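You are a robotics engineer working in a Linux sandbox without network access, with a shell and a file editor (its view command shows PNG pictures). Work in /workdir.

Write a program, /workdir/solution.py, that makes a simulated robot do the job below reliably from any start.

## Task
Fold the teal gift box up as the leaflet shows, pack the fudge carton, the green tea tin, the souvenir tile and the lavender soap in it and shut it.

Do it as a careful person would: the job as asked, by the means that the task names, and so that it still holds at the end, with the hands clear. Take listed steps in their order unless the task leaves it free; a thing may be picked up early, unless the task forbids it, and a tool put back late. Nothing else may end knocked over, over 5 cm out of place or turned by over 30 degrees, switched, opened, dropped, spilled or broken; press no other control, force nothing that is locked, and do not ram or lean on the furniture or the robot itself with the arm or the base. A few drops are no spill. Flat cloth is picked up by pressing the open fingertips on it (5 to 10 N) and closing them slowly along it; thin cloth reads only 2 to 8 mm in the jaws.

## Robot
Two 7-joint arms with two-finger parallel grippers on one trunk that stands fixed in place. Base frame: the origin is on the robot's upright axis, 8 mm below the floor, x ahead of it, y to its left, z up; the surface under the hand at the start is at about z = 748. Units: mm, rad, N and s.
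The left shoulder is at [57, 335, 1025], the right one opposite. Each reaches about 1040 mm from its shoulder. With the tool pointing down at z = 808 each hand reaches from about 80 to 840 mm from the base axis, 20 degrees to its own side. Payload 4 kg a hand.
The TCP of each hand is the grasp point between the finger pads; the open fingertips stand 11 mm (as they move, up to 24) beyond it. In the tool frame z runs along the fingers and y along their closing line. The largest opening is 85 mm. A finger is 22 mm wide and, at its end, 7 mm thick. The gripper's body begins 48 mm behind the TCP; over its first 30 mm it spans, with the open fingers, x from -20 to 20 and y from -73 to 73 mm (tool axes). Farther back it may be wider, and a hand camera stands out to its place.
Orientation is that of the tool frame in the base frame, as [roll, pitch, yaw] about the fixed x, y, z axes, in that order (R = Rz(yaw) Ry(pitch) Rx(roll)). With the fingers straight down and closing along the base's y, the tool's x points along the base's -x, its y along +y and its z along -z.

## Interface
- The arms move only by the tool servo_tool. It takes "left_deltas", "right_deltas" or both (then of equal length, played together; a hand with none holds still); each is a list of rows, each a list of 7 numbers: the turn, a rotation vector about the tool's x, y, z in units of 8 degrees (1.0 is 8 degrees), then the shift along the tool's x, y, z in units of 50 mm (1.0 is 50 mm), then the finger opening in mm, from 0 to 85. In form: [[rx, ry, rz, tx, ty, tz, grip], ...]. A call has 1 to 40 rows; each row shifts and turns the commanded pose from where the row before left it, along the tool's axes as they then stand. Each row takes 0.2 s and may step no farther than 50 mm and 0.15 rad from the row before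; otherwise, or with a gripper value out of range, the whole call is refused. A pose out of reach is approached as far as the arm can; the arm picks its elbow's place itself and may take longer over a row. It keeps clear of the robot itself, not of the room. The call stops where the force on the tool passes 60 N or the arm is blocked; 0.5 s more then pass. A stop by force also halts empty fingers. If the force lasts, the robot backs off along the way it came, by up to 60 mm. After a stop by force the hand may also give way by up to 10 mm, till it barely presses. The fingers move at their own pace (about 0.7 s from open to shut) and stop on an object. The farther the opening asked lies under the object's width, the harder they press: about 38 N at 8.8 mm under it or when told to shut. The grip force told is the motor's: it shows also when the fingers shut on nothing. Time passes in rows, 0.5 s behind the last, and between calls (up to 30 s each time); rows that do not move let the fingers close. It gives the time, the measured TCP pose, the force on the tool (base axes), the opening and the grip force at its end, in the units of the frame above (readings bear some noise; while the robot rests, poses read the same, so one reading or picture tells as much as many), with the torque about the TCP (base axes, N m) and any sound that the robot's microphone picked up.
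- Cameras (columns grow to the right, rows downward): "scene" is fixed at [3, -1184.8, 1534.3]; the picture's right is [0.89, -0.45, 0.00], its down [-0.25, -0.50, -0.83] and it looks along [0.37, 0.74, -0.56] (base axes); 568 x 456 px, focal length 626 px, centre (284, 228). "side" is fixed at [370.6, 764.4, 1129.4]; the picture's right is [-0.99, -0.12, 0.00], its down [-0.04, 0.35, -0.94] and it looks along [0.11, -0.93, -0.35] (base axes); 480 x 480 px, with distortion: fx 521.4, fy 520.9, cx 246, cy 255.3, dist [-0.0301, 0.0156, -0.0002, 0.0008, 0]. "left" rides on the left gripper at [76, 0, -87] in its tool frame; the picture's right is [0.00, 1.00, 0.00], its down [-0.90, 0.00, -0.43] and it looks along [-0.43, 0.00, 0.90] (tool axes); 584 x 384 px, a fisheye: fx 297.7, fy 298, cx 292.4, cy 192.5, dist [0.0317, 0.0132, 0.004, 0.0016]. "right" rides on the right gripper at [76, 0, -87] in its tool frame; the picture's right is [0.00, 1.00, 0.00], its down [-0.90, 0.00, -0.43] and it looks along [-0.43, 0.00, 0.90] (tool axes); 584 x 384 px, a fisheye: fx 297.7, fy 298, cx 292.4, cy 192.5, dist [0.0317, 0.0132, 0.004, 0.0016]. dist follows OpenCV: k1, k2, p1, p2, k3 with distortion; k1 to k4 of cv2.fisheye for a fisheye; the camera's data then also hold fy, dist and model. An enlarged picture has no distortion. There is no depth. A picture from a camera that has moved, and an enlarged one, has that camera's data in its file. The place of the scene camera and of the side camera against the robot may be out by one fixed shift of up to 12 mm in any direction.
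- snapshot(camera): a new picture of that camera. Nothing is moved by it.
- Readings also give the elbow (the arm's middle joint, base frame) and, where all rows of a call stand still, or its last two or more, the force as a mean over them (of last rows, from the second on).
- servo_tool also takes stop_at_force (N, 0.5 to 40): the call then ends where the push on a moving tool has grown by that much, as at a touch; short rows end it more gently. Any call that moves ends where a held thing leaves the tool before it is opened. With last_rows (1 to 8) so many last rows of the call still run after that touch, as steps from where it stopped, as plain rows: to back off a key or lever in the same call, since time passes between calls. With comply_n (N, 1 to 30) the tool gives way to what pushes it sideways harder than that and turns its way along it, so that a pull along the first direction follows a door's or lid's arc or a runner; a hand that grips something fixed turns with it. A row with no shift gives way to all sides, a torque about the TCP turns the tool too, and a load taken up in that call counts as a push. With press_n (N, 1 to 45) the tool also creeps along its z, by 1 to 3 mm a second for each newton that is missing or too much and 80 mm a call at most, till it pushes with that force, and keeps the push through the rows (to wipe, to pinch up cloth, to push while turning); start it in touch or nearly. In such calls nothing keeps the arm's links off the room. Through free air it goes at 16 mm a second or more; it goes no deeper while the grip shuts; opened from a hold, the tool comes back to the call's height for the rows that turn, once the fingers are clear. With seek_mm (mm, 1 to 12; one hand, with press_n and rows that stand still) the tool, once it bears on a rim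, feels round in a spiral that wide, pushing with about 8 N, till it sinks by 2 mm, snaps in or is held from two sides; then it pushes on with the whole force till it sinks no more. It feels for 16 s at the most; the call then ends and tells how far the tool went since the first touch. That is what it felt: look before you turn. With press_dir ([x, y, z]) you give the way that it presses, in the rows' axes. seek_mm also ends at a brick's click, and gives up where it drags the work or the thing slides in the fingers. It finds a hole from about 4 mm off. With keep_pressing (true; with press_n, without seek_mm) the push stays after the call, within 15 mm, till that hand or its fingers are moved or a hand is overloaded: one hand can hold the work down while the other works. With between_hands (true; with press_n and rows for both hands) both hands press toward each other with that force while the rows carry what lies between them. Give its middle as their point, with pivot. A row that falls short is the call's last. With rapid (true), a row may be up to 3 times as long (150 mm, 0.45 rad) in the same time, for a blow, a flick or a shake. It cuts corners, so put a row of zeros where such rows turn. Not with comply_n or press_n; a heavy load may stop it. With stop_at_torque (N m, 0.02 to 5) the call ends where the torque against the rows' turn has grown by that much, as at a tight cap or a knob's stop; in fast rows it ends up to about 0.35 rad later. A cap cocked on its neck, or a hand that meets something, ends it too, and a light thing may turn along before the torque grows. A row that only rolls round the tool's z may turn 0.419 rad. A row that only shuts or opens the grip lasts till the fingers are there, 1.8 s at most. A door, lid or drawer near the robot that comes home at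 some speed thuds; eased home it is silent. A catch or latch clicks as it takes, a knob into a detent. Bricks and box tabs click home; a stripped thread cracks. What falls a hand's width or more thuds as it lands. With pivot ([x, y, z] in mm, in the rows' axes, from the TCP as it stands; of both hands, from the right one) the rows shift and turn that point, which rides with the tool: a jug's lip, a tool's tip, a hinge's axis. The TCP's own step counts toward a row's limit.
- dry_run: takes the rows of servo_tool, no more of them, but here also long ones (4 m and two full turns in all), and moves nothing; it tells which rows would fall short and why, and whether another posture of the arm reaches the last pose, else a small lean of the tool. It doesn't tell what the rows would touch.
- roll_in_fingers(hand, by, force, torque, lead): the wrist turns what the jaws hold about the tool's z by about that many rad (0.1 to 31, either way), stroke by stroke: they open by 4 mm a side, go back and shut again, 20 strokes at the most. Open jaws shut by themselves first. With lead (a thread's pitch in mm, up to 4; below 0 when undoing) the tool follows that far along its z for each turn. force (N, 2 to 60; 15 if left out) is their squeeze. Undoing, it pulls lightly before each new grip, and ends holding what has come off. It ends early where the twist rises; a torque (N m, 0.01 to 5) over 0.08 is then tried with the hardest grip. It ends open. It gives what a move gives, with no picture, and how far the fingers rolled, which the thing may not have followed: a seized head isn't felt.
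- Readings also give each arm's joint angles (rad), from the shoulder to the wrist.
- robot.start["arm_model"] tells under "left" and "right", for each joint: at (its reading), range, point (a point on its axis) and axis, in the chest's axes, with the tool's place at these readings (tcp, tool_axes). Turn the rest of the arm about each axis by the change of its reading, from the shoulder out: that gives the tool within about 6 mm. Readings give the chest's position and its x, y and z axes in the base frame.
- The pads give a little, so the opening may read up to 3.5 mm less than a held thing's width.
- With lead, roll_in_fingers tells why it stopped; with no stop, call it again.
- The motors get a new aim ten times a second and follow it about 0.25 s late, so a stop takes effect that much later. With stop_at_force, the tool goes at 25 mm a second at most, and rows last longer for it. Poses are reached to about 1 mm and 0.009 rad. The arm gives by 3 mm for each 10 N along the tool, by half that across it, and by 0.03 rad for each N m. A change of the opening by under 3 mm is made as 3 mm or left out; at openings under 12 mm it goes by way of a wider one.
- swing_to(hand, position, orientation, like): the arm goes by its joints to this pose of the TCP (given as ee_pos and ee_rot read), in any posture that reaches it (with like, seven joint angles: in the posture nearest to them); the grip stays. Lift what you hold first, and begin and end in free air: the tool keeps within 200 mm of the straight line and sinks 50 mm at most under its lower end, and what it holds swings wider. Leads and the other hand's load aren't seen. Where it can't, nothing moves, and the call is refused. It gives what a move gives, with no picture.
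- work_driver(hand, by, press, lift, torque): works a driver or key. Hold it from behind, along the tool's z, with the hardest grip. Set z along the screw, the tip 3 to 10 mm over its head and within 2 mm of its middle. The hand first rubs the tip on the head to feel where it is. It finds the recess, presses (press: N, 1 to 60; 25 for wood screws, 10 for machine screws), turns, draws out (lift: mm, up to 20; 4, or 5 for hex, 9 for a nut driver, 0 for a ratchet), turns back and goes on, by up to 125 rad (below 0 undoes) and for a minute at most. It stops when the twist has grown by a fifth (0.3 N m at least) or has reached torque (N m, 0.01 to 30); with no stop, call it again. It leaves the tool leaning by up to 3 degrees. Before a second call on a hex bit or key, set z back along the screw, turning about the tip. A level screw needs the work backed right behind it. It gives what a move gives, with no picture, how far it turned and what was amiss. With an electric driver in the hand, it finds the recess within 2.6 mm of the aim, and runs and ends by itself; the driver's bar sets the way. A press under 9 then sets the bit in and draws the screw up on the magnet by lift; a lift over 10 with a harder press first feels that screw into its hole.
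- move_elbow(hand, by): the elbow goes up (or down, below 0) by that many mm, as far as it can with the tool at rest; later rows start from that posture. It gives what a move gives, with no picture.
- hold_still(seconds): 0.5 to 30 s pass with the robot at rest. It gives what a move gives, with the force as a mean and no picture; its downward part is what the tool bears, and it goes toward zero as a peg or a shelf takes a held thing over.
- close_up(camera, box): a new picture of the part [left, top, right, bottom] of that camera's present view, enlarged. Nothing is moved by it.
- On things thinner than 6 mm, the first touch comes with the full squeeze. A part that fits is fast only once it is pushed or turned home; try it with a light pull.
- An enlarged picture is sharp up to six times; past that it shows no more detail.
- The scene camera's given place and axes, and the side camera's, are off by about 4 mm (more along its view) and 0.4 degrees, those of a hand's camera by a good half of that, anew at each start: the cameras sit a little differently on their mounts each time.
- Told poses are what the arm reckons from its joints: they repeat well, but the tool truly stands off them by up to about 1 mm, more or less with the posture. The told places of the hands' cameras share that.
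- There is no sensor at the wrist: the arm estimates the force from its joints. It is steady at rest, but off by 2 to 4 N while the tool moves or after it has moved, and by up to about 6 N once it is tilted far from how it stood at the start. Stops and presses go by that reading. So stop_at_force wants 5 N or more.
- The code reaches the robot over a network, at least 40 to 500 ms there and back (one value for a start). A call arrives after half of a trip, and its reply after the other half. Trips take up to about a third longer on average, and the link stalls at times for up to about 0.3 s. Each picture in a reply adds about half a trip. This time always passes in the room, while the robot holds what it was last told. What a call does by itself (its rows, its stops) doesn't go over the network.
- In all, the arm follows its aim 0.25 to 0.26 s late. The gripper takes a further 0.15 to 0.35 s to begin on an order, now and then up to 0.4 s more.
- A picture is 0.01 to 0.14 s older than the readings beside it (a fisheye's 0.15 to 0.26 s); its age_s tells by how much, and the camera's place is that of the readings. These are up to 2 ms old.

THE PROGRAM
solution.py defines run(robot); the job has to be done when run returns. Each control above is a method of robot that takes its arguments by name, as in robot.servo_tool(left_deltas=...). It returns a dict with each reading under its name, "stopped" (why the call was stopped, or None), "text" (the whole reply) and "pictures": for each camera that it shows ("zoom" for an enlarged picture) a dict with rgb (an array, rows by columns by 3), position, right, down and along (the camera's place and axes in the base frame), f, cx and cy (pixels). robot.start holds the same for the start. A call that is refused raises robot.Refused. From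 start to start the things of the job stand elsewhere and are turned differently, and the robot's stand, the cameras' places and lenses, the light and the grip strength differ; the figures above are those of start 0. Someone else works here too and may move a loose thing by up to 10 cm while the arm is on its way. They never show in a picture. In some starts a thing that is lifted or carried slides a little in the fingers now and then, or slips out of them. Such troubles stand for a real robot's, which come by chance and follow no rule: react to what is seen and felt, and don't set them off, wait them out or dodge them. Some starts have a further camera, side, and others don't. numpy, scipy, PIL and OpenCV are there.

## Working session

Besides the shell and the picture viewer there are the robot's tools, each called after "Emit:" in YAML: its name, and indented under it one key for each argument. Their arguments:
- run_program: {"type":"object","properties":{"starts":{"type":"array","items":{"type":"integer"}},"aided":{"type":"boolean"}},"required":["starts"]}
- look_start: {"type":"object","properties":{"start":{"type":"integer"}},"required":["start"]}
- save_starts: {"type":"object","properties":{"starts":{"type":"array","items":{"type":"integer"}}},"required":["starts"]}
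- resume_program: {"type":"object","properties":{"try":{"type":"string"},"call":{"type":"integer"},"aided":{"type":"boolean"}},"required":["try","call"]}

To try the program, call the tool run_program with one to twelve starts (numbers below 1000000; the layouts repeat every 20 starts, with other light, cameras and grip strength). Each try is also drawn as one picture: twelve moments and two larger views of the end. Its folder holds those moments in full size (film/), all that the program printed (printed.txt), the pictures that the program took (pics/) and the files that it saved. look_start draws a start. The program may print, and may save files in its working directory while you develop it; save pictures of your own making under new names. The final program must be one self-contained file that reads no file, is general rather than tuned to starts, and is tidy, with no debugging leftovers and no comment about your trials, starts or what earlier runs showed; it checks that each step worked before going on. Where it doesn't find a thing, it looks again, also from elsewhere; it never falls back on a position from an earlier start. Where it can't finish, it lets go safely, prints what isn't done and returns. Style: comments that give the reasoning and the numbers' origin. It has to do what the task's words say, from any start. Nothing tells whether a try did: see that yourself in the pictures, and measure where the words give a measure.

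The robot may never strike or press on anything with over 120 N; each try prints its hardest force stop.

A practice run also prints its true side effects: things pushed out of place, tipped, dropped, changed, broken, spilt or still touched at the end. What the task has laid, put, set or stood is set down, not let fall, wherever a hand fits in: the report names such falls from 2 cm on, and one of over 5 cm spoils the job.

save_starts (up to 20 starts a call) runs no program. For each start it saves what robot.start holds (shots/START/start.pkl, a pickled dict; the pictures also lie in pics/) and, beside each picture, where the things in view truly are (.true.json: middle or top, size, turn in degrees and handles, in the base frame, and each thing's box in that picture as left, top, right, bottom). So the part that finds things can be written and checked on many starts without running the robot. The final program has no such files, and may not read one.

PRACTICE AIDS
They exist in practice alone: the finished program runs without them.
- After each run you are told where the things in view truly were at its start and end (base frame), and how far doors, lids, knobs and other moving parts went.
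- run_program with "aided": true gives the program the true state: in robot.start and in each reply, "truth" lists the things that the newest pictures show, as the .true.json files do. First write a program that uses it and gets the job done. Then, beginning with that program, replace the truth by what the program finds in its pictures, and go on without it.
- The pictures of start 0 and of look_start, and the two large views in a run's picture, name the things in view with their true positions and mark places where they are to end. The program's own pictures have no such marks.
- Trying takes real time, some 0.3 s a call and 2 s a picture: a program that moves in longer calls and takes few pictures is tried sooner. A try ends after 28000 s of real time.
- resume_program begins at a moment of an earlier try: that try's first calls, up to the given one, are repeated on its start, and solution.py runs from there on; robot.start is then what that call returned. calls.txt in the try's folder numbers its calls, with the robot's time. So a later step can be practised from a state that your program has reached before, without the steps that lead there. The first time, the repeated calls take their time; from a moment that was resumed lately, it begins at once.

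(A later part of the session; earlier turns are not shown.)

```bash
cd /workdir && cat src/e_job.py
```

```text
# ---------------------------------------------------------------------------------------------------- the job

CAMERA = np.array([76.0, 0, -98])    # a hand's camera, from the middle of its open fingertips
ELBOW_UP = [-0.1, 0.35, -0.4, 1.5, 0.15, 1.3, 2.1]    # from this posture the wrist can turn through all that is asked
SEEN = 0.66    # a gift's print matches by 0.7 or more, anything else by less than this
STILL_THERE = 0.5    # under a glare, this much will do for a gift that lies just where it was
SQUEEZE = 4    # so far under a gift's width, the grip is firm and still light enough for the carton
PLACE = {"x": 15, "y": 15, "heading": 5}    # how far the box may have crept between two looks


class Job:
    def __init__(self, robot):
        self.arms = Arms(robot)
        self.gifts = list_gifts()
        self.box = self.table = self.work_place = None
        self.front, self.back = HANDS    # the hand at the box's front wall and the hand at its lid

    def steps(self):
        return [
            ("finding the blank and the gifts", self.survey),
            ("laying the blank ready", self.lay_ready),
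            ("folding up the sides", self.fold_sides),
            ("folding in the front ears", self.fold_front_ears),
            ("folding up the front wall", self.fold_front_wall),
            ("rolling the inner wall in", self.lock_inner_wall),
            ("folding in the back ears", self.fold_back_ears),
            ("folding up the back wall and the lid's wings and flap", self.fold_lid),
            ("packing the gifts", self.pack),
            ("shutting the lid", self.shut),
        ]

    def at(self, point, axes, opening=0.0, offset=np.zeros(3), grip=None):
        """The pose that has the fingertips' middle, or the tool point offset from it, at a point of the box frame."""
        turned = self.box.axes @ axes * (1, -1 if self.box.mirrored else 1, 1)
        pose = tips_at(self.box.to_world(point - axes @ offset), turned, opening)
        return pose if grip is None else pose._replace(grip=grip)

    def viewpoint(self, x, y, camera, height=270, tilt=15):
        """The pose with the camera over a point of the box frame; tilted, it sees some way past that point."""
        return self.at((x, y, height), attitude(camera, camera + 180, tilt), 85, CAMERA)

    def look(self, hand, view, panels=None):
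        """Finds the box anew, with the angles of these panels, each given with the angles that it may have."""
        self.arms.travel({hand: [view]}, rest=2)
        return self.locate([self.arms.picture(hand)], panels or {})

    def locate(self, pictures, panels):
        box = self.box
        for name, angles in panels.items():
            box = max((box.varied({name: angle}) for angle in angles), key=lambda each: agreement(each, pictures))
        box, matched = fit_box(box, pictures, {**PLACE, **dict.fromkeys(panels, 5)})
        if matched < 25:
            raise Failed("the box is not to be seen where it was")
        self.box = box
        return pictures[0]

    # ------------------------------------------------------------------------------------------ getting ready

    def survey(self):
        """Looks over the table from both hands, turned two ways, and from two more if something is missing."""
        arms, table = self.arms, 745.0
        earlier = [Picture(arms.robot.start["pictures"][hand], arms.mounts[hand]) for hand in HANDS]
        pictures = []
        for count, (x, y, camera) in enumerate([(470, 270, -140), (500, 240, 0), (560, 420, -60), (600, 200, 45)]):
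            poses = {hand: tips_at((x, y * SIDE[hand], table + 290), attitude(camera * SIDE[hand]), 85) for hand in HANDS}
            if count == 0:
                for hand in sorted(HANDS, key=lambda each: abs(arms.pose(each).position[1])):
                    arms.swing(hand, poses[hand], ELBOW_UP)
            arms.travel({hand: [pose] for hand, pose in poses.items()}, rest=2)
            pictures += [arms.picture(hand) for hand in HANDS]
            blank = find_blank(pictures, table) if count else None
            if blank is None:
                continue
            self.box, _ = fit_box(blank, pictures, {**PLACE, "z": 15}, mounts=[arms.mounts[hand] for hand in HANDS])
            if all([gift.place is not None or self.spot(gift, earlier + pictures) for gift in self.gifts]):
                self.table = Table(earlier + pictures, self.box, self.gifts)
                self.front, self.back = HANDS[::-1] if self.box.mirrored else HANDS
                return
        missing = [gift.name for gift in self.gifts if gift.place is None] if self.box else ["blank"]
        raise Failed("not found: the " + ", the ".join(missing))

    def spot(self, gift, pictures):
        """Searches all that these pictures show well for a gift."""
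        results = []
        for picture in reversed(pictures):
            ahead = picture.position + picture.axes[:, 2] * 150
            results.append(gift.search(picture, (*ahead[:2], self.box.state["z"]), 380))
            if results[-1][0] > 0.8:
                break
        score, place, turn = max(results, key=lambda result: result[0])
        if score > SEEN:
            gift.place, gift.turn = place, turn
        return score > SEEN

    def lay_ready(self):
        """Sets aside gifts that are in the way and slides the blank to the work place."""
        target = self.work_place = self.table.work_place(self.box, self.gifts)
        for _ in range(3):
            for gift in self.gifts:
                if in_the_way(gift.corners(), self.box, target):
                    self.set_aside(gift, target)
            self.measure_blank()
            self.slide(target)
            self.measure_blank(calibrate=True)
            off = self.box.to_world(grid([0], (-150, 300), 0)) - target.to_world(grid([0], (-150, 300), 0))
            if np.abs(off[..., :2]).max() < 15:
                return
        raise Failed("the blank does not slide")

    def measure_blank(self, calibrate=False):
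        """Seen from two opposite sides, the blank also tells how the cameras sit on the hands."""
        views = [((20, -110, 0), (20, 240, 0))] * calibrate + [((-20, -70, 180), (-20, 200, 180))]
        pictures = []
        for front, back in views:
            self.arms.travel({self.front: [self.viewpoint(*front)], self.back: [self.viewpoint(*back)]}, rest=2)
            pictures += [self.arms.picture(hand) for hand in HANDS]
        blank = find_blank(pictures[-2:], self.box.state["z"])
        if blank is None:
            raise Failed("the blank is not to be seen")
        self.box, _ = fit_box(blank, pictures, PLACE, mounts=[self.arms.mounts[hand] for hand in HANDS] * calibrate)
        return pictures

    def slide(self, target):
        """Takes the blank between two fingers, set in inside corners that lie across from each other, and slides it."""
        arms, start = self.arms, self.box

        def fingers(sx, gap, z):
            corners = {self.front: (sx * (100 + gap), -150 - gap, z), self.back: (-sx * (93 + gap), 311.5 + gap, z)}
            return {hand: [self.at(corner, attitude(180))] for hand, corner in corners.items()}

        def strain(sx):
            wrists = [box.to_world([(sx * 100, -150, WRIST), (-sx * 93, 311, WRIST)]) for box in (start, target)]
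            reaches = np.linalg.norm(np.array(wrists) - (SHOULDER[self.front], SHOULDER[self.back]), axis=-1)
            return np.abs(reaches - np.mean(REACH)).max()

        sx = min((-1, 1), key=strain)
        arms.travel(fingers(sx, 5, 60), rest=0)
        arms.travel(fingers(sx, 5, 14))
        # Aimed 7 mm too deep, the fingertips surely land on the table, and so measure its height.
        arms.move(fingers(sx, 5, -7), step=4, rest=2)
        table = np.mean([arms.tips(hand)[2] for hand in HANDS])
        if min(arms.give(hand)[2] for hand in HANDS) < 1.5:
            raise Failed("the table is not at the height that the cameras gave")
        paths = {hand: [] for hand in HANDS}
        for share, gap in [(0, 5), (0, 3), (0, 1), *((share, -2) for share in np.linspace(0, 1, 6)), (1, -2), (1, 5)]:
            self.box = part_way(start, target, share).varied({"z": table})
            for hand, poses in fingers(sx, gap, -0.7).items():
                paths[hand] += poses
        arms.move(paths, step=10, rest=1)
        arms.move(fingers(sx, 5, 40), step=15)

    # ------------------------------------------------------------------------------------------ the tray

    def hold_base(self, x, y, lean, depth):
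        """The back hand presses the base down with some 30 N, leaning out of the other hand's way."""
        axes = attitude(-90, 90, lean)
        self.arms.travel({self.back: [self.at((x, y, z), axes, 40) for z in (40, 18)]}, rest=0)
        self.arms.move({self.back: [self.at((x, y, -depth), axes, 40)]}, step=4)
        if self.arms.give(self.back)[2] < 8:
            raise Failed("the hand that holds the base found nothing to press on")

    def release_base(self):
        self.arms.move({self.back: [self.arms.raised(self.back, self.box.state["z"] + 55, 50)]}, step=10)

    def fold_sides(self):
        for sx in (-1, 1):
            name, outward = f"{END[sx]} side", 90 - 90 * sx
            self.arms.travel({self.front: [self.viewpoint(50 * sx, -120, outward)]}, rest=0)
            self.hold_base(-25 * sx, 35, 36, 8)
            self.locate([self.arms.picture(self.front)], {})
            for push in (17, 20, 23, 26, 28):
                if self.box.state[name] > 60 or self.pry_side(sx, push):
                    self.overfold_side(sx)
                    angles = range(0, 101, 10)
                else:
                    angles = [0]
                self.look(self.front, self.viewpoint(25 * sx, -120, outward), {name: angles})
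                if self.box.state[name] > 80:
                    break
            else:
                raise Failed(f"the {name} does not stay up")
            # Folded over so far, a side bends its ears outward a little against the flat walls.
            self.box.state.update({name: 88, f"{END[sx]} front ear": -15, f"{END[sx]} back ear": -15})
            self.release_base()

    def side_finger(self, sx, out, z):
        """The side of the shut fingertips, out mm outside a side's crease."""
        return self.at((sx * (HALF_X + out), 0, z), attitude(90 - 90 * sx), offset=FINGER_SIDE)

    def braced(self, held, sx, by):
        return held._replace(position=held.position + self.box.axes[:, 0] * sx * by)

    def pry_side(self, sx, push):
        """No finger fits under the flat card: it pushes on the cut edge with 20 N or more and lifts it by friction.

        The holding hand leans against that push, which is more than the table's friction bears.
        """
        arms, held = self.arms, self.arms.aim[self.back]
        finger = functools.partial(self.side_finger, sx)

        def edge(z):
            return finger(np.sqrt(WALL ** 2 - z ** 2) - push, z)

        arms.travel({self.front: [finger(63, 70), finger(63, 10)]}, rest=0)
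        arms.move({self.front: [finger(61, -1.5), finger(WALL, -2), edge(-3)],
                   self.back: [held, held, self.braced(held, sx, 0.7 * push)]}, step=4)
        arms.move({self.front: [edge(z) for z in (3, 8, 13, 19)]}, step=2)
        caught = arms.give(self.front) @ self.box.axes[:, 0] * sx > 4
        if caught:
            arms.move({self.front: [edge(27), edge(35)]}, step=4)
        arms.move({self.front: [finger(46, 38), finger(64, 30)], self.back: [held]}, step=10)
        return caught

    def overfold_side(self, sx):
        arms, held = self.arms, self.arms.aim[self.back]
        finger = functools.partial(self.side_finger, sx)

        def face(angle):
            return finger(42 * cos(angle) - sin(angle), CARD / 2 + 42 * sin(angle) + cos(angle))

        rise = [finger(*point) for point in ((64, 5), (47, 5), (42, 16), (35, 24), (22, 32), (0, 35))]
        arms.move({self.front: rise + [face(110), face(130)], self.back: [held, self.braced(held, sx, 3)]}, step=7)
        arms.move({self.front: [face(145), face(159)]}, step=4)
        arms.wait(8)
        arms.move({self.front: [face(140), face(115), finger(10, 42), finger(20, 80)], self.back: [held]}, step=14)

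    def fold_ear(self, hand, sx, sy):
        """Sweeps the shut fingers round an ear's upright crease, from outside the side to inside the box."""
        axes = attitude(180, 90, 15 if sy > 0 else 0)    # at the back it leans away from the holding hand

        def finger(angle, z=26):
            along, across = np.array([-sx * sin(angle), sy * cos(angle), 0]), np.array([sx * cos(angle), sy * sin(angle), 0])
            thickness = np.abs(across) @ (11, 12, 0) + CARD / 2
            return self.at((sx * HALF_X, sy * 83.3, z) + 42 * along + thickness * across, axes)

        self.arms.travel({hand: [finger(-40, 90), finger(-40)]}, rest=0)
        self.arms.move({hand: [finger(angle) for angle in np.linspace(-40, 150, 14)]}, step=16)
        self.arms.wait(6)
        self.arms.move({hand: [finger(130), finger(105), finger(80), finger(70), finger(70, 80)]}, step=20)
        self.box.state[f"{END[sx]} {'back' if sy > 0 else 'front'} ear"] = 85

    def straighten_side(self, sx):
        """Folding an ear leans its side out by a few degrees, enough to jam the inner wall: push it back."""
        def finger(x, z):
            return self.at((sx * x, -60, z), attitude(180))

        self.arms.move({self.front: [finger(130, 80), finger(125, 35), finger(112, 35)]})
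        self.arms.move({self.front: [finger(100, 35)]}, step=4)
        self.arms.move({self.front: [finger(120, 35), finger(120, 90)]}, step=20)

    def fold_front_ears(self):
        self.hold_base(0, 55, 42, 3)
        for sx in (1, -1):
            self.look(self.front, self.viewpoint(0, -120, 180))
            self.fold_ear(self.front, sx, -1)
            self.straighten_side(sx)

    def fold_front_wall(self):
        """Lifts the inner wall's edge as a side's, bends it over, then takes it and draws the front wall up by it."""
        arms, hand = self.arms, self.front

        def finger(out, z):
            return self.at((0, -HALF_Y - out, z), attitude(-90), offset=FINGER_SIDE)

        def pinch(wall, inner, opening, along=42):
            point = (0, -HALF_Y - WALL * cos(wall) - along * cos(inner), CARD / 2 + WALL * sin(wall) + along * sin(inner))
            return self.at(point, attitude(180, -90, 90 - inner), opening)

        self.look(hand, self.viewpoint(0, -190, -90, tilt=0))
        arms.travel({hand: [finger(125, 60), finger(125, 10)]}, rest=0)
        arms.move({hand: [finger(121, -1.5), finger(115, -2), finger(109, -3), finger(108, 12)]}, step=3)
        arc = ((105, 24), (100, 38), (93, 50), (83, 56), (72, 59), (62, 59), (54, 58))
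        arms.move({hand: [finger(*point) for point in arc]}, step=5, rest=10)
        arms.move({hand: [finger(70, 72), finger(90, 80)]}, step=15)
        arms.travel({hand: [pinch(0, 55, 50, 85), pinch(0, 55, 50)]}, step=25, rest=0)
        if not 1.5 < arms.set_grip(hand, 0) < 8:
            raise Failed("the inner wall did not come up")
        arms.move({hand: [pinch(wall, 55 + 0.6 * wall, 0) for wall in range(10, 91, 10)]}, step=12, rest=20)
        arms.move({hand: [pinch(wall, 55 + 0.6 * wall, 0) for wall in (80, 70, 60, 50)]}, step=15)
        arms.set_grip(hand, 50)
        arms.move({hand: [pinch(50, 85, 60, 80)]})
        self.box.state.update({"front wall": 48, "wall top": 34})

    def wall_grip(self, opening, z=18, tilt=0.0, inward=0.0):
        """The fingers astride the finished front wall, which is 9.6 mm thick, with the box tilted about its foot."""
        y = 4.7 + inward
        point = (0, -88 + y * cos(tilt) - z * sin(tilt), y * sin(tilt) + z * cos(tilt))
        return self.at(point, attitude(180, -90, tilt), max(opening, 9.6), grip=opening)

    def lock_inner_wall(self):
        """One finger stands the front wall up while the other rolls the inner wall over the ears and down."""
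        arms, hand = self.arms, self.front

        def astride(out, z, lean, opening, grip=None):
            outer_tip = np.array([0, -HALF_Y - out, z])
            return self.at(outer_tip + opening / 2 * np.array([0, cos(lean), sin(lean)]), attitude(180, -90, lean),
                           opening, grip=grip)

        walls = {"front wall": range(30, 91, 10), "wall top": range(20, 91, 10)}
        self.look(hand, self.viewpoint(0, -140, 180), walls)
        arms.travel({hand: [astride(120, 90, 30, 60), astride(115, 28, 50, 60)]}, rest=0)
        arms.move({hand: [astride(40, 31, 50, 60)]}, step=10)
        arms.move({hand: [astride(3, 31, 50, 60), astride(3, 35, 25, 50), astride(2, 33, 0, 40)]}, step=6, turn=4)
        for z, opening in ((27, 35), (22, 30), (18, 24)):
            arms.move({hand: [astride(1.5, z, 0, opening)]}, step=2)
        # The tabs now drag on the base. Squeezed at its very foot, the inner wall rides up and they slide on.
        arms.move({hand: [astride(2.5, 19, 0, 32)]})
        arms.move({hand: [astride(2.5, 9, 0, 32)]}, step=3)
        arms.move({hand: [astride(1.5, 9, 0, 22, grip=0)]}, rest=5)
        # Rocking the hand shifts the inner pad against the outer one, which works the tabs down into their slots.
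        clicks = 0
        for _ in range(3):
            arms.move({hand: [astride(1.5, 10, 8, 14, grip=0), astride(1.5, 10, -6, 9.6, grip=0)]}, turn=3, rest=1)
            clicks += arms.reading["text"].count("click")
            if clicks >= 2:
                break
        arms.move({hand: [self.wall_grip(0, 10)]}, turn=3)
        arms.set_grip(hand, 25)
        arms.move({hand: [self.wall_grip(25, 75)]})
        self.box.state.update({"front wall": 90, "wall top": 86, "inner wall": 94})
        self.look(hand, self.viewpoint(0, -110, 180), {"front wall": range(40, 91, 10)})
        if self.box.state["front wall"] < 78:
            raise Failed("the tabs did not go into their slots")
        # 20 N on the wall's top seats the tabs.
        arms.travel({hand: [self.wall_grip(0, 70, inward=1)]})
        arms.move({hand: [self.wall_grip(0, 49, inward=2), self.wall_grip(0, 68)]}, step=5)

    def hold_front_wall(self):
        self.arms.travel({self.front: [self.wall_grip(45, 90), self.wall_grip(45, 75), self.wall_grip(45)]}, step=25)
        if not 7 < self.arms.set_grip(self.front, 0) < 14:
            raise Failed("the front wall is not between the fingers")

    def release_front_wall(self):
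        self.arms.set_grip(self.front, 35)
        self.arms.move({self.front: [self.wall_grip(35, 90)]})

    def fold_back_ears(self):
        self.hold_front_wall()
        self.release_base()
        self.arms.travel({self.back: [self.at((0, 110, 110), attitude(-90, 90, 42), 50)]}, rest=0)
        # The pushes have made the box creep; the hand at its front wall takes it back.
        self.box.state.update({key: self.work_place.state[key] for key in PLACE})
        self.arms.move({self.front: [self.wall_grip(0, 17)], self.back: [self.viewpoint(0, 130, 180)]})
        self.look(self.back, self.viewpoint(0, 130, 180))
        for sx in (1, -1):
            self.fold_ear(self.back, sx, 1)
        self.look(self.back, self.viewpoint(0, 130, 180))

    # ------------------------------------------------------------------------------------------ the lid

    def lid_grip(self, slope, opening, beyond=-16, flap=0.0):
        """The fingers along the flap, their tips beyond mm past its crease, with back wall and lid at one slope."""
        length = WALL + LID
        point = (0, HALF_Y + length * cos(slope) + beyond * cos(slope + flap),
                 CARD / 2 + length * sin(slope) + beyond * sin(slope + flap))
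        return self.at(point, attitude(180, 90, 90 - slope - flap), opening)

    def fold_lid(self):
        self.raise_lid()
        self.release_front_wall()
        for sx in (-1, 1):
            self.fold_wing(sx)
        self.look(self.front, self.viewpoint(0, -130, 180))
        self.hold_front_wall()
        self.fold_flap()
        self.stand_lid()
        self.release_front_wall()

    def raise_lid(self):
        """Tipping the box forward lifts the lid's end off the table, so that the other hand can take it."""
        arms = self.arms
        arms.travel({self.back: [self.at((0, 300, 150), attitude(180, 90, 40), 70), self.lid_grip(18, 70, 70)]}, rest=0)
        arms.move({self.front: [self.wall_grip(0, tilt=14)]}, turn=3.5)
        arms.move({self.back: [self.lid_grip(18, 70, -8)]}, step=20)
        arms.move({self.front: [self.wall_grip(0, 15)]}, turn=3.5)
        arms.move({self.back: [self.lid_grip(18, 0)]}, rest=4)
        if not 1.5 < arms.pose(self.back).grip < 8:
            raise Failed("the lid is not between the fingers")
        arms.move({self.back: [self.lid_grip(slope, 0) for slope in range(26, 91, 8)]}, step=35, turn=8.5)
        self.box.state.update({"back wall": 85, "lid": 8})

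    def fold_wing(self, sx):
        """The fingers hook behind the wing's edge, draw it forward and then push it over against the lid."""
        arms, hand = self.arms, self.front

        def finger(out, ahead, hook=25, lean=36.5 - 3.5 * sx, z=165):
            towards = -90 + sx * hook
            return self.at((sx * (87 + out), HALF_Y - ahead, z), attitude(towards + 90 * sx, towards, lean),
                           offset=FINGER_SIDE)

        def face(angle):
            return finger(34 * cos(angle), 34 * sin(angle), 0, np.interp(angle, (90, 150), (42, 55)), 155)

        arms.travel({hand: [finger(40, 130, 10, 30, 150), finger(66, 40), finger(62, -14)]}, rest=0)
        arms.move({hand: [finger(36, -14), finger(34, 0), finger(30, 15), finger(18, 27, 15, 40), face(90), face(120),
                          face(145), face(165)]}, step=6)
        arms.wait(7)
        arms.move({hand: [face(145), face(120), face(90), finger(20, 45, 0, 40, 155), finger(20, 130, 0, 30, 150)]},
                  step=15)
        self.box.state[f"{END[sx]} wing"] = 96

    def fold_flap(self):
        """The hand turns the flap over while it lowers the lid, since it cannot lean forward over the other hand."""
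        arms, hand = self.arms, self.back
        arms.move({hand: [self.lid_grip(slope, 0) for slope in (82, 74, 66, 58, 54)]}, step=35, turn=8.5)
        arms.set_grip(hand, 24)
        arms.move({hand: [self.lid_grip(54, 24, 14)]}, step=15)
        if not 1.5 < arms.set_grip(hand, 0) < 8:
            raise Failed("the flap is not between the fingers")
        arms.move({hand: [self.lid_grip(54 - 34 * share, 0, 14, 108 * share) for share in np.linspace(0.1, 1, 10)]})
        arms.wait(5)
        arms.move({hand: [self.lid_grip(20 + 32 * share, 0, 14, 108 - 48 * share) for share in np.linspace(0.2, 1, 5)]})
        arms.set_grip(hand, 40)
        arms.move({hand: [self.lid_grip(52, 40, 75, 60)]})
        self.box.state["flap"] = 56

    def stand_lid(self):
        """Sets the back wall's crease, so that the lid stands open by itself."""
        def finger(slope, along=185):
            point = (0, HALF_Y + along * cos(slope) + 14 * sin(slope), CARD / 2 + along * sin(slope) - 14 * cos(slope))
            return self.at(point, attitude(180, 90, np.interp(slope, (20, 90), (75, 45))))

        arms, hand = self.arms, self.back
        arms.travel({hand: [self.at((0, 350, 190), attitude(180, 90, 30)), finger(20, 270), finger(20)]}, rest=0)
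        arms.move({hand: [finger(slope) for slope in range(30, 101, 10)]})
        arms.wait(6)
        arms.move({hand: [finger(85), finger(70), finger(55), finger(35, 230), finger(30, 310)]})
        self.box.state.update({"back wall": 45, "lid": 12})
```

```bash
cd /workdir && cat src/f_pack.py; cat dev/tail.py; cat build.sh
```

```text
    # ------------------------------------------------------------------------------------------ the gifts

    def over(self, place, axes, height, opening, grip=None):
        """The pose for a gift with its underside height above place; the fingertips end 7 mm above that underside."""
        pose = tips_at(place + UP * (height + 7), axes, opening)
        return pose if grip is None else pose._replace(grip=grip)

    def choose_grip(self, gift, hand):
        """Of the ways to take a gift, the one that best clears its neighbours and suits the wrist."""
        outward = (gift.place - SHOULDER[hand])[:2]
        # Too far from the shoulder or too near, the hand leans to keep the wrist within reach, also when lifted.
        distance = np.linalg.norm(outward)
        lean = np.degrees((distance - np.clip(distance, REACH[0], REACH[1] - 15)) / WRIST)
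        options = []
        for camera in gift.turn + np.arange(0, 360, gift.grip_period):
            twist = wrap(camera - bearing(outward)) * SIDE[hand]
            if abs(twist) > 135:
                continue
            flat = attitude(camera)
            fingers = gift.place + grid((-11, 0, 11), np.array([-1, 1]) * (gift.width / 2 + 15), 0) @ flat.T
            body = gift.place + np.array([(90, 0, 0), (75, 45, 0), (75, -45, 0), (0, 65, 0), (0, -65, 0)]) @ flat.T
            cost = abs(twist + 35) / 15 + abs(lean * sin(twist)) * 2 + self.table.lack(self.table.headroom, body, 30) / 2
            cost += sum(np.maximum(12 - other.gap(fingers), 0).sum() for other in self.gifts if other is not gift)
            options.append((cost, camera))
        return attitude(min(options)[1], bearing(-outward), lean)

    def sight(self, gift, hand, radius):
        """Looks for a gift near where it was. Gives how far off it is, or None."""
        picture = self.arms.picture(hand)
        score, place, turn = gift.search(picture, (*gift.place[:2], self.box.state["z"]), radius)
        if score < STILL_THERE:
            return None
        off = np.linalg.norm(place - gift.place) + abs(wrap(turn - gift.turn, gift.grip_period))
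        if score < SEEN and off > 8:
            return None
        gift.place, gift.turn = place, turn
        return off

    def take(self, gift, hand):
        """Grips a gift, looking again from close above in case it has been moved. Gives the tool's axes."""
        arms = self.arms
        for _ in range(5):
            axes = self.choose_grip(gift, hand)
            heights = max(130, arms.tips(hand)[2] - gift.place[2] - 30), 130
            arms.travel({hand: [self.over(gift.place, axes, height, 85) for height in heights]}, rest=2)
            if self.sight(gift, hand, 130) is None:
                self.search_again(gift, hand)
                continue
            axes = self.choose_grip(gift, hand)
            arms.travel({hand: [self.over(gift.place, axes, 80, 85), self.over(gift.place, axes, 40, 85)]}, rest=2)
            off = self.sight(gift, hand, 30)
            if off is None or off > 15:
                continue
            axes = self.choose_grip(gift, hand)
            arms.travel({hand: [self.over(gift.place, axes, 30, gift.width, gift.width + 16)]})
            arms.move({hand: [self.over(gift.place, axes, 0, gift.width, gift.width + 16)]}, step=8, rest=1)
            if arms.give(hand)[2] < 4 and abs(arms.set_grip(hand, gift.width - SQUEEZE) - gift.width) < 2.8:
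                return axes
            arms.set_grip(hand, gift.width + 16)
            arms.move({hand: [self.over(gift.place, axes, 50, gift.width + 16)]})
        raise Failed(f"the {gift.name} could not be picked up")

    def search_again(self, gift, hand):
        for x, y, camera in ((gift.place[0] - 30, abs(gift.place[1]), 0), (470, 300, -120), (560, 430, -45)):
            point = (min(x, 620), max(y, 200) * SIDE[hand], self.box.state["z"] + 300)
            self.arms.travel({hand: [tips_at(point, attitude(camera * SIDE[hand]), 85)]}, rest=2)
            if self.spot(gift, [self.arms.picture(hand)]):
                return
        raise Failed(f"the {gift.name} is not to be found")

    def set_down(self, gift, hand, place, axes):
        """Lowers a gift until it stands at place, and lets go of it with the fingers only just open."""
        arms, grip = self.arms, self.arms.aim[hand].grip
        arms.move({hand: [self.over(place, axes, 26, gift.width, grip)]}, step=20, carrying=True)
        arms.move({hand: [self.over(place, axes, -1, gift.width, grip)]}, step=4, carrying=True, stop_at_force=9)
        arms.set_grip(hand, gift.width + 7)
        arms.move({hand: [self.over(place, axes, 90, gift.width, gift.width + 7)]}, step=25)

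    def stand_by(self, hand):
        """Takes a hand up and out to its own side."""
        height = self.box.state["z"] + 300
        aside = tips_at((430, 380 * SIDE[hand], height), attitude(0), 85)
        self.arms.travel({hand: [self.arms.raised(hand, height - 100), aside]}, rest=0)

    def set_aside(self, gift, work_place):
        for _ in range(3):
            hand, other = HANDS if gift.place[1] > 0 else HANDS[::-1]
            if np.linalg.norm((self.arms.pose(other).position - gift.place)[:2]) < 350:
                self.stand_by(other)
            axes = self.take(gift, hand)
            others = [each for each in self.gifts if each is not gift]
            spot = self.table.spare_place(gift, hand, others, self.box, work_place)
            spot = np.array([*spot[:2], self.box.state["z"]])
            way = [self.over(place, axes, 32, gift.width, gift.width - SQUEEZE) for place in (gift.place, spot)]
            try:
                self.arms.travel({hand: way}, step=25, carrying=True)
                self.set_down(gift, hand, spot, axes)
                gift.place = spot
                return
            except Dropped:
                gift.place = np.array([*self.arms.tips(hand)[:2], self.box.state["z"]])
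        raise Failed(f"the {gift.name} keeps slipping")

    def pack(self):
        self.stand_by(self.back)
        lid = {"back wall": range(20, 71, 5), "lid": range(0, 31, 5), "flap": range(30, 71, 10)}
        self.look(self.front, self.viewpoint(0, -60, 180, 330), lid)
        for gift in self.gifts:
            for _ in range(3):
                hand, other = HANDS if gift.place[1] > 0 else HANDS[::-1]
                if abs(self.arms.pose(other).position[1]) < 330:
                    self.stand_by(other)
                try:
                    self.stow(gift, hand)
                    break
                except Dropped:
                    gift.place = np.array([*self.arms.tips(hand)[:2], self.box.state["z"]])
        self.stand_by(self.back)
        picture = self.look(self.front, self.viewpoint(0, -60, 180, 330), lid)
        for gift in self.gifts:
            if gift.search(picture, self.box.to_world((0, 0, CARD)), 70)[0] < SEEN:
                raise Failed(f"the {gift.name} is not in the box")

    def stow(self, gift, hand):
        """Carries a gift into the box, no higher than it must, since it may slip."""
        arms = self.arms
        if self.choose_grip(gift, hand)[2, 2] > -cos(2):
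            self.set_aside(gift, self.box)
        axes = self.take(gift, hand)

        def carried(place, axes, height):
            return self.over(place, axes, height, gift.width, gift.width - SQUEEZE)

        def berthed():
            return attitude(self.box.state["heading"] + (180 if hand == self.back else 0))

        x, y, _ = self.box.to_box(gift.place)
        if y < -140:
            way = [(np.clip(x, -100, 100), -160, 0)]
        else:
            # Round the open lid, on a side where there is table under the gift.
            def trouble(sx):
                points = self.box.to_world(grid([170 * sx], (95, 200, 330), 0))
                too_far = np.linalg.norm((points[0, 0] - SHOULDER[hand])[:2]) > REACH[1] - 10
                return 1000 * too_far + self.table.lack(self.table.room, points, 40)

            sx = min((np.sign(x), -np.sign(x)), key=trouble)
            behind = [(x, 400, 0)] * int(y < 400) + [(170 * sx, 400, 0)]
            way = behind * int(y > 330 or sx * x < 0) + [(170 * sx, 95, 0)]
        way = self.box.to_world(way)
        arms.move({hand: [carried(gift.place, axes, 32)]}, step=16, carrying=True)
        berth = self.box.to_world((*gift.berth, CARD))
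        arms.travel({hand: [carried(place, berthed(), 32) for place in way]
                     + [carried(place, berthed(), 75) for place in (way[-1], berth)]}, step=30, rest=2, carrying=True)
        picture = arms.picture(hand)
        held = arms.tips(hand) - UP * 7
        score, place, _ = gift.search(picture, held, 25)
        if score > SEEN:
            berth[:2] -= (place - held)[:2]
        self.set_down(gift, hand, berth, berthed())
        gift.place, gift.turn = self.box.to_world((*gift.berth, CARD)), self.box.state["heading"]
        clear = arms.raised(hand, self.box.state["z"] + (300 if hand == self.back else 160))
        arms.travel({hand: [clear]}, rest=0)

    # ------------------------------------------------------------------------------------------ shutting

    def shut(self):
        """The back hand folds back wall and lid over between its fingers; the front hand tucks the flap in."""
        arms = self.arms

        def fingers(y, z, lean=35):
            return self.at((0, y, z), attitude(-90, -90, lean), 60, FINGER_SIDE)

        def on_flap(lid, droop):
            crease = np.array([HALF_Y - LID * cos(lid), WALL + CARD / 2 + LID * sin(lid)])
            return fingers(*(crease - 33 * np.array([cos(droop), sin(droop)])), 25)

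        def astride(y, lean, z=30):
            return self.at((0, y - 42.5 * cos(lean), z + 42.5 * sin(lean)), attitude(180, 90, lean), 85)

        self.look(self.front, self.viewpoint(0, -190, -90, tilt=0))
        # The front hand first stands against the front wall, or the push from behind would slide the box.
        arms.travel({self.front: [fingers(-105, 100, 10), fingers(-100, 48), fingers(-89, 45)],
                     self.back: [astride(390, 30, 250), astride(360, 60, 80)]}, rest=0)
        arms.travel({self.back: [astride(300, 60)]}, rest=0)
        arms.move({self.back: [astride(130, 60)]}, step=15)
        arms.move({self.back: [astride(100, 57), astride(88, 55), astride(88, 42)]}, step=5, turn=3.5)
        arms.travel({self.front: [fingers(-125, 50), fingers(-125, 125, 25), on_flap(25, 0)]}, rest=0)
        arms.move({self.front: [on_flap(25, droop) for droop in (30, 50, 70, 90)]}, step=6)
        arms.move({self.front: [on_flap(13.7, 90)], self.back: [astride(88, 31)]}, step=5)
        arms.move({self.back: [astride(88, 24)]}, turn=2.3)
        arms.move({self.front: [fingers(-100, 66, 25), fingers(-100, 110, 20), fingers(-55, 110, 10)]})
        arms.move({self.front: [fingers(-55, 58, 10)]}, step=6)
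        arms.move({self.back: [astride(130, 24, 80), astride(200, 24, 150)]})
        arms.wait(6)
        arms.move({self.front: [fingers(-55, 90, 10)]}, step=15)
        self.box.state.update({"back wall": 89, "lid": 91, "flap": 88})
        self.stand_by(self.back)
        self.look(self.front, self.viewpoint(0, -190, -90, tilt=0), {"lid": range(40, 96, 5)})
        self.stand_by(self.front)

    def let_go(self):
        for hand in HANDS:
            self.arms.set_grip(hand, min(self.arms.pose(hand).grip + 20, 85))


def run(robot):
    job = Job(robot)
    steps = job.steps()
    for index, (_, step) in enumerate(steps):
        try:
            step()
        except (Failed, robot.Refused) as reason:
            print(f"Stopped, because {reason}. Not done: " + "; ".join(name for name, _ in steps[index:]) + ".")
            job.let_go()
            return
    print("The box is folded, packed and shut.")

# ================= development wrapper (not part of the final program)
import builtins, sys, pickle, glob, traceback
np.set_printoptions(suppress=True, precision=1, linewidth=220)
def print(*a):
    if __name__ == 'lib': return builtins.print(*a)
    with open('log.txt', 'a') as f: builtins.print(*a, file=f)
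DEV = dict(T={}, n=0, job=None, hist=[], pics=[], seen={})
def short(k): return ''.join(w[0] for w in k.split())
def tname(k):
    job = DEV['job']; m = job.box is not None and job.box.mirrored
    k = k.replace('teal gift box ', '').replace('lid wing', 'wing').replace('lid flap', 'flap')
    return k.replace('left', 'near' if m else 'far').replace('right', 'far' if m else 'near')
class Spy:
    def __init__(s, robot): s.r = robot; s.start = robot.start; s.Refused = robot.Refused; s.note(robot.start)
    def note(s, r):
        for t in r.get('truth') or []: DEV['T'][t['name']] = t
        for l in r.get('text', '').split('\n'):
            if l.startswith(('heard', 'stopped')) or 'reach' in l or 'limit' in l: print('   NOTE', l[:150]); DEV['stop'] = l.startswith('stopped')
        return r
    def __getattr__(s, k):
        def call(**kw): DEV['n'] += 1; return s.note(getattr(s.r, k)(**kw))
        return call
def where():
    fs = [f for f in traceback.extract_stack() if hasattr(Job, f.name) and f.name not in ('look', 'locate', '__init__')]
    return f'{fs[-1].name}:{fs[-1].lineno}' if fs else ''
def boxerr(box):
    b = DEV['T'].get('teal gift box')
    if not b or box is None: return ''
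    e = box.to_box([*b['centre'][:2], b['foot_top_z'][0]])
    return 'true(%.0f,%.0f,%.0f %.1f°%s)' % (*e, wrap(b['yaw'] + 90 - box.state['heading']), ' t%d' % b['tilt'] if b['tilt'] else '')
def angles():
    o = ''
    for k, v in sorted(DEV['T'].items()):
        if 'now' in v and abs(v['now'] - DEV['seen'].get(k, 0)) > 1.2: DEV['seen'][k] = v['now']; o += f" {short(tname(k)) if 'wing' not in k else tname(k)[0] + 'W'}={v['now']:.0f}"
    return o
_move = Arms.move
def move(self, paths, **kw):
    try: _move(self, paths, **kw)
    finally:
        box = DEV['job'].box; t = ''
        if __name__ == 'lib': self.robot.r.flush(where(), box)
        elif box is not None:
            for h in (HANDS if DEV.pop('stop', 0) else paths): t += ' %s %.0f,%.0f,%.0f g%.0f,%.0f,%.0f F%.0f,%.0f,%.0f w%.1f/%.0f' % (h[0], *box.to_box(self.tips(h)), *(self.give(h) @ box.axes), *(np.array(self.reading[h + '_contact_force']) @ box.axes), self.pose(h).grip, self.reading[h + '_finger_force'])
            print(f"#{DEV['n']} {self.reading['time']:.0f}s {where()}{t} |{angles()} {boxerr(box)}".replace('-0,', '0,').replace('-0 ', '0 '))
Arms.move = move
_picture = Arms.picture
def picture(self, camera):
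    p = _picture(self, camera); job = DEV['job']
    if __name__ != 'lib':
        pickle.dump(dict(data=p.data, mount=p.mount.copy(), where=where(), T=dict(DEV['T']), state=job.box and dict(job.box.state), cam=camera), open('p%03d.pkl' % DEV['n'], 'wb'))
    return p
Arms.picture = picture
_fit = fit_box
def fit_box(box, pictures, spreads, *a, **kw):
    b, n = _fit(box, pictures, spreads, *a, **kw)
    print(f"  FIT #{DEV['n']} {where()} n={n}", ' '.join(f'{short(k)}={b.state[k]:.1f}' for k in spreads), boxerr(b), angles(), *kw.get('mounts', ()))
    return b, n
_search = Gift.search
def search(self, picture, middle, radius):
    r = _search(self, picture, middle, radius); t = DEV['T'].get(self.name)
    if r[0] > .5 or radius < 200: print(f'  SEE {self.name} r{radius} {r[0]:.2f}', r[1], 'true', t and r[0] and np.array([*t['centre'][:2], t['foot_top_z'][0]]) - r[1])
    return r
Gift.search = search
def key(r): return (round(r['time'], 1), tuple(r['left_ee_pos']), tuple(r['right_ee_pos']))
def run(robot):
    job = DEV['job'] = Job(Spy(robot)); first = 0; arms = job.arms
    if robot.start['time'] > 0:
        for f in sorted(glob.glob('/workdir/runs/*/steps.pkl'))[::-1]:
            v = [v for k, v in pickle.load(open(f, 'rb')) if k[1:] == key(robot.start)[1:] and abs(k[0] - robot.start['time']) < 4]
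            if v:
                first, DEV['n'], aim, mounts, state, gifts, table, T = v[0]; DEV['T'] = {**T, **DEV['T']}
                arms.aim = {h: Pose(*p) for h, p in aim.items()}; arms.mounts.update(mounts)
                job.box = Box(0, 0, 0, state['heading']).varied(state); job.front, job.back = HANDS[::-1] if job.box.mirrored else HANDS
                for g, (p, t) in zip(job.gifts, gifts): g.place, g.turn = p, t
                job.table = Table.__new__(Table); job.table.__dict__.update(table); job.work_place = job.box.varied(table.get('wp', {})); print('restored', f, first); break
        else: return print('no saved state')
    for i, (name, step) in enumerate(job.steps()):
        if i < first or i > LAST: continue
        print(f"== STEP {i} {name} after call {DEV['n']} t={arms.reading['time']:.0f}")
        try: step()
        except (Failed, robot.Refused) as e:
            print('FAILED', name, e)
            if __name__ != 'lib':
                for c in ('scene', 'left', 'right'): arms.picture(c)
                print(angles(), arms.reading['left_joint angles'], arms.reading['right_joint angles'])
            return
        except Exception: return print('CRASH', traceback.format_exc())
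        if __name__ == 'lib': continue
        DEV['hist'].append((key(arms.reading), (i + 1, DEV['n'], {h: tuple(p) for h, p in arms.aim.items()}, {k: v.copy() for k, v in arms.mounts.items()}, dict(job.box.state), [(g.place, g.turn) for g in job.gifts], {**job.table.__dict__, 'wp': job.work_place.state if job.work_place else {}}, dict(DEV['T']))))
        pickle.dump(DEV['hist'], open('steps.pkl', 'wb'))
    print('DONE', f"t={arms.reading['time']:.0f} call {DEV['n']}")
#!/bin/bash
# ./build.sh        -> final program ;  ./build.sh N -> with dev wrapper, runs steps 0..N
cd /workdir; cat src/*.py > solution.py
[ -n "$1" ] && { cat dev/tail.py; echo "LAST = $1"; } >> solution.py
python3 -m py_compile solution.py
```

```bash
cd /workdir && ls runs/030_start115 runs/030_start115/film; for s in 100 101 102 103 106 108 109 113 116 118 119; do echo "--- $s"; grep -E "NOTE|== STEP|DONE|FAILED" runs/030_start$s/log.txt | cut -c1-140 | sed 's/== STEP \([0-9]\).*after call/S\1 /' | tr '\n' ';'; echo; done
```

```text
runs/030_start115:
calls.txt
film
film.png
log.txt
p004.pkl
p005.pkl
p007.pkl
p008.pkl
p011.pkl
p013.pkl
p023.pkl
p024.pkl
p028.pkl
p029.pkl
p030.pkl
pics
printed.txt
solution.py
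steps.pkl

runs/030_start115/film:
00_0s.png
01_18s.png
02_24s.png
03_24s.png
04_31s.png
05_38s.png
06_44s.png
07_50s.png
08_57s.png
09_57s.png
10_61s.png
11_61s.png
--- 100
S0  0 t=0;S1  8 t=12;S2  46 t=92;S3  89 t=224;S4  109 t=277;S5  121 t=318;   NOTE stopped in row 20 (left hand): the held thing left the tool; the commanded pose is now the measured one;   NOTE stopped in row 3 (left hand): the held thing left the tool; the commanded pose is now the measured one;   NOTE stopped in row 4 (left hand): the held thing left the tool; the commanded pose is now the measured one;   NOTE stopped in row 4 (left hand): the held thing left the tool; the commanded pose is now the measured one;   NOTE heard: click, click;S6  143 t=364;S7  160 t=408;S8  195 t=523;S9  262 t=653;DONE t=704 call 281;
--- 101
S0  0 t=0;S1  8 t=13;S2  38 t=75;S3  70 t=172;S4  90 t=228;S5  102 t=268;   NOTE stopped in row 3 (right hand): the held thing left the tool; the commanded pose is now the measured one;   NOTE stopped in row 6 (right hand): the held thing left the tool; the commanded pose is now the measured one;   NOTE stopped in row 2 (right hand): the held thing left the tool; the commanded pose is now the measured one;   NOTE heard: click, click;S6  123 t=311;S7  140 t=356;S8  175 t=471;S9  243 t=611;DONE t=660 call 262;
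--- 102
S0  0 t=0;S1  8 t=23;S2  34 t=72;S3  66 t=155;S4  86 t=203;S5  98 t=240;   NOTE stopped in row 3 (left hand): the held thing left the tool; the commanded pose is now the measured one;   NOTE stopped in row 5 (left hand): the held thing left the tool; the commanded pose is now the measured one;   NOTE stopped in row 4 (left hand): the held thing left the tool; the commanded pose is now the measured one;   NOTE heard: click, click;S6  118 t=276;S7  135 t=315;S8  170 t=420;S9  241 t=534;   NOTE stopped in row 3 (right hand): the held thing left the tool; the commanded pose is now the measured one;DONE t=580 call 261;
--- 103
S0  0 t=0;S1  8 t=23;S2  22 t=53;S3  54 t=142;S4  74 t=191;S5  86 t=228;   NOTE stopped in row 3 (left hand): the held thing left the tool; the commanded pose is now the measured one;   NOTE heard: click, click;S6  106 t=264;S7  123 t=306;S8  158 t=414;   NOTE stopped in row 7 (left hand): the force on the tool changed by as much as was asked; the commanded pose now lies on the row's line, ;S9  225 t=524;   NOTE stopped in row 3 (right hand): the held thing left the tool; the commanded pose is now the measured one;DONE t=569 call 245;
--- 106
S0  0 t=0;S1  8 t=23;S2  34 t=70;S3  66 t=153;S4  86 t=203;S5  98 t=240;   NOTE stopped in row 3 (left hand): the held thing left the tool; the commanded pose is now the measured one;   NOTE stopped in row 5 (left hand): the held thing left the tool; the commanded pose is now the measured one;   NOTE stopped in row 5 (left hand): the held thing left the tool; the commanded pose is now the measured one;   NOTE heard: click, click;S6  117 t=274;S7  134 t=316;S8  169 t=422;   NOTE stopped in row 7 (left hand): the force on the tool changed by as much as was asked; the commanded pose now lies on the row's line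, ;S9  236 t=532;DONE t=576 call 255;
--- 108
S0  0 t=0;S1  8 t=13;   NOTE stopped in row 7 (left hand): the force on the tool changed by as much as was asked; the commanded pose now lies on the row's line, ;S2  46 t=92;S3  90 t=218;S4  110 t=274;S5  122 t=314;   NOTE stopped in row 3 (left hand): the held thing left the tool; the commanded pose is now the measured one;   NOTE heard: click, click;S6  142 t=356;S7  159 t=401;S8  194 t=518;S9  274 t=675;DONE t=726 call 293;
--- 109
S0  0 t=0;S1  8 t=25;S2  34 t=88;S3  66 t=184;S4  86 t=237;S5  98 t=277;   NOTE stopped in row 3 (left hand): the held thing left the tool; the commanded pose is now the measured one;   NOTE heard: click, click;S6  117 t=314;S7  134 t=360;S8  169 t=475;   NOTE stopped in row 7 (right hand): the force on the tool changed by as much as was asked; the commanded pose now lies on the row's line,;S9  236 t=608;DONE t=657 call 255;
--- 113
S0  0 t=0;S1  8 t=24;   NOTE stopped in row 7 (right hand): the force on the tool changed by as much as was asked; the commanded pose now lies on the row's line,;S2  34 t=74;S3  66 t=159;S4  86 t=208;S5  98 t=245;   NOTE stopped in row 3 (left hand): the held thing left the tool; the commanded pose is now the measured one;   NOTE stopped in row 6 (left hand): the held thing left the tool; the commanded pose is now the measured one;   NOTE heard: click, click;S6  118 t=282;S7  135 t=324;S8  170 t=429;   NOTE stopped in row 7 (right hand): the force on the tool changed by as much as was asked; the commanded pose now lies on the row's line,;S9  237 t=542;DONE t=586 call 256;
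--- 116
S0  0 t=0;S1  8 t=24;S2  46 t=101;S3  78 t=195;S4  98 t=247;S5  110 t=287;   NOTE stopped in row 19 (left hand): the held thing left the tool; the commanded pose is now the measured one;   NOTE heard: click, click;S6  131 t=328;S7  148 t=374;S8  183 t=487;S9  254 t=619;DONE t=667 call 273;
--- 118
S0  0 t=0;S1  8 t=24;S2  34 t=72;S3  66 t=161;S4  86 t=210;S5  98 t=248;   NOTE stopped in row 3 (left hand): the held thing left the tool; the commanded pose is now the measured one;   NOTE stopped in row 5 (left hand): the held thing left the tool; the commanded pose is now the measured one;   NOTE heard: click, click;S6  118 t=286;S7  135 t=326;S8  170 t=432;   NOTE stopped in row 7 (left hand): the force on the tool changed by as much as was asked; the commanded pose now lies on the row's line, ;S9  238 t=552;DONE t=597 call 257;
--- 119
S0  0 t=0;S1  8 t=11;S2  22 t=45;S3  54 t=129;S4  74 t=178;S5  86 t=214;   NOTE stopped in row 3 (right hand): the held thing left the tool; the commanded pose is now the measured one;   NOTE stopped in row 4 (right hand): the held thing left the tool; the commanded pose is now the measured one;   NOTE heard: click, click;S6  107 t=253;S7  124 t=292;S8  159 t=397;   NOTE stopped in row 7 (left hand): the force on the tool changed by as much as was asked; the commanded pose now lies on the row's line, ;S9  239 t=528;DONE t=570 call 258;
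```

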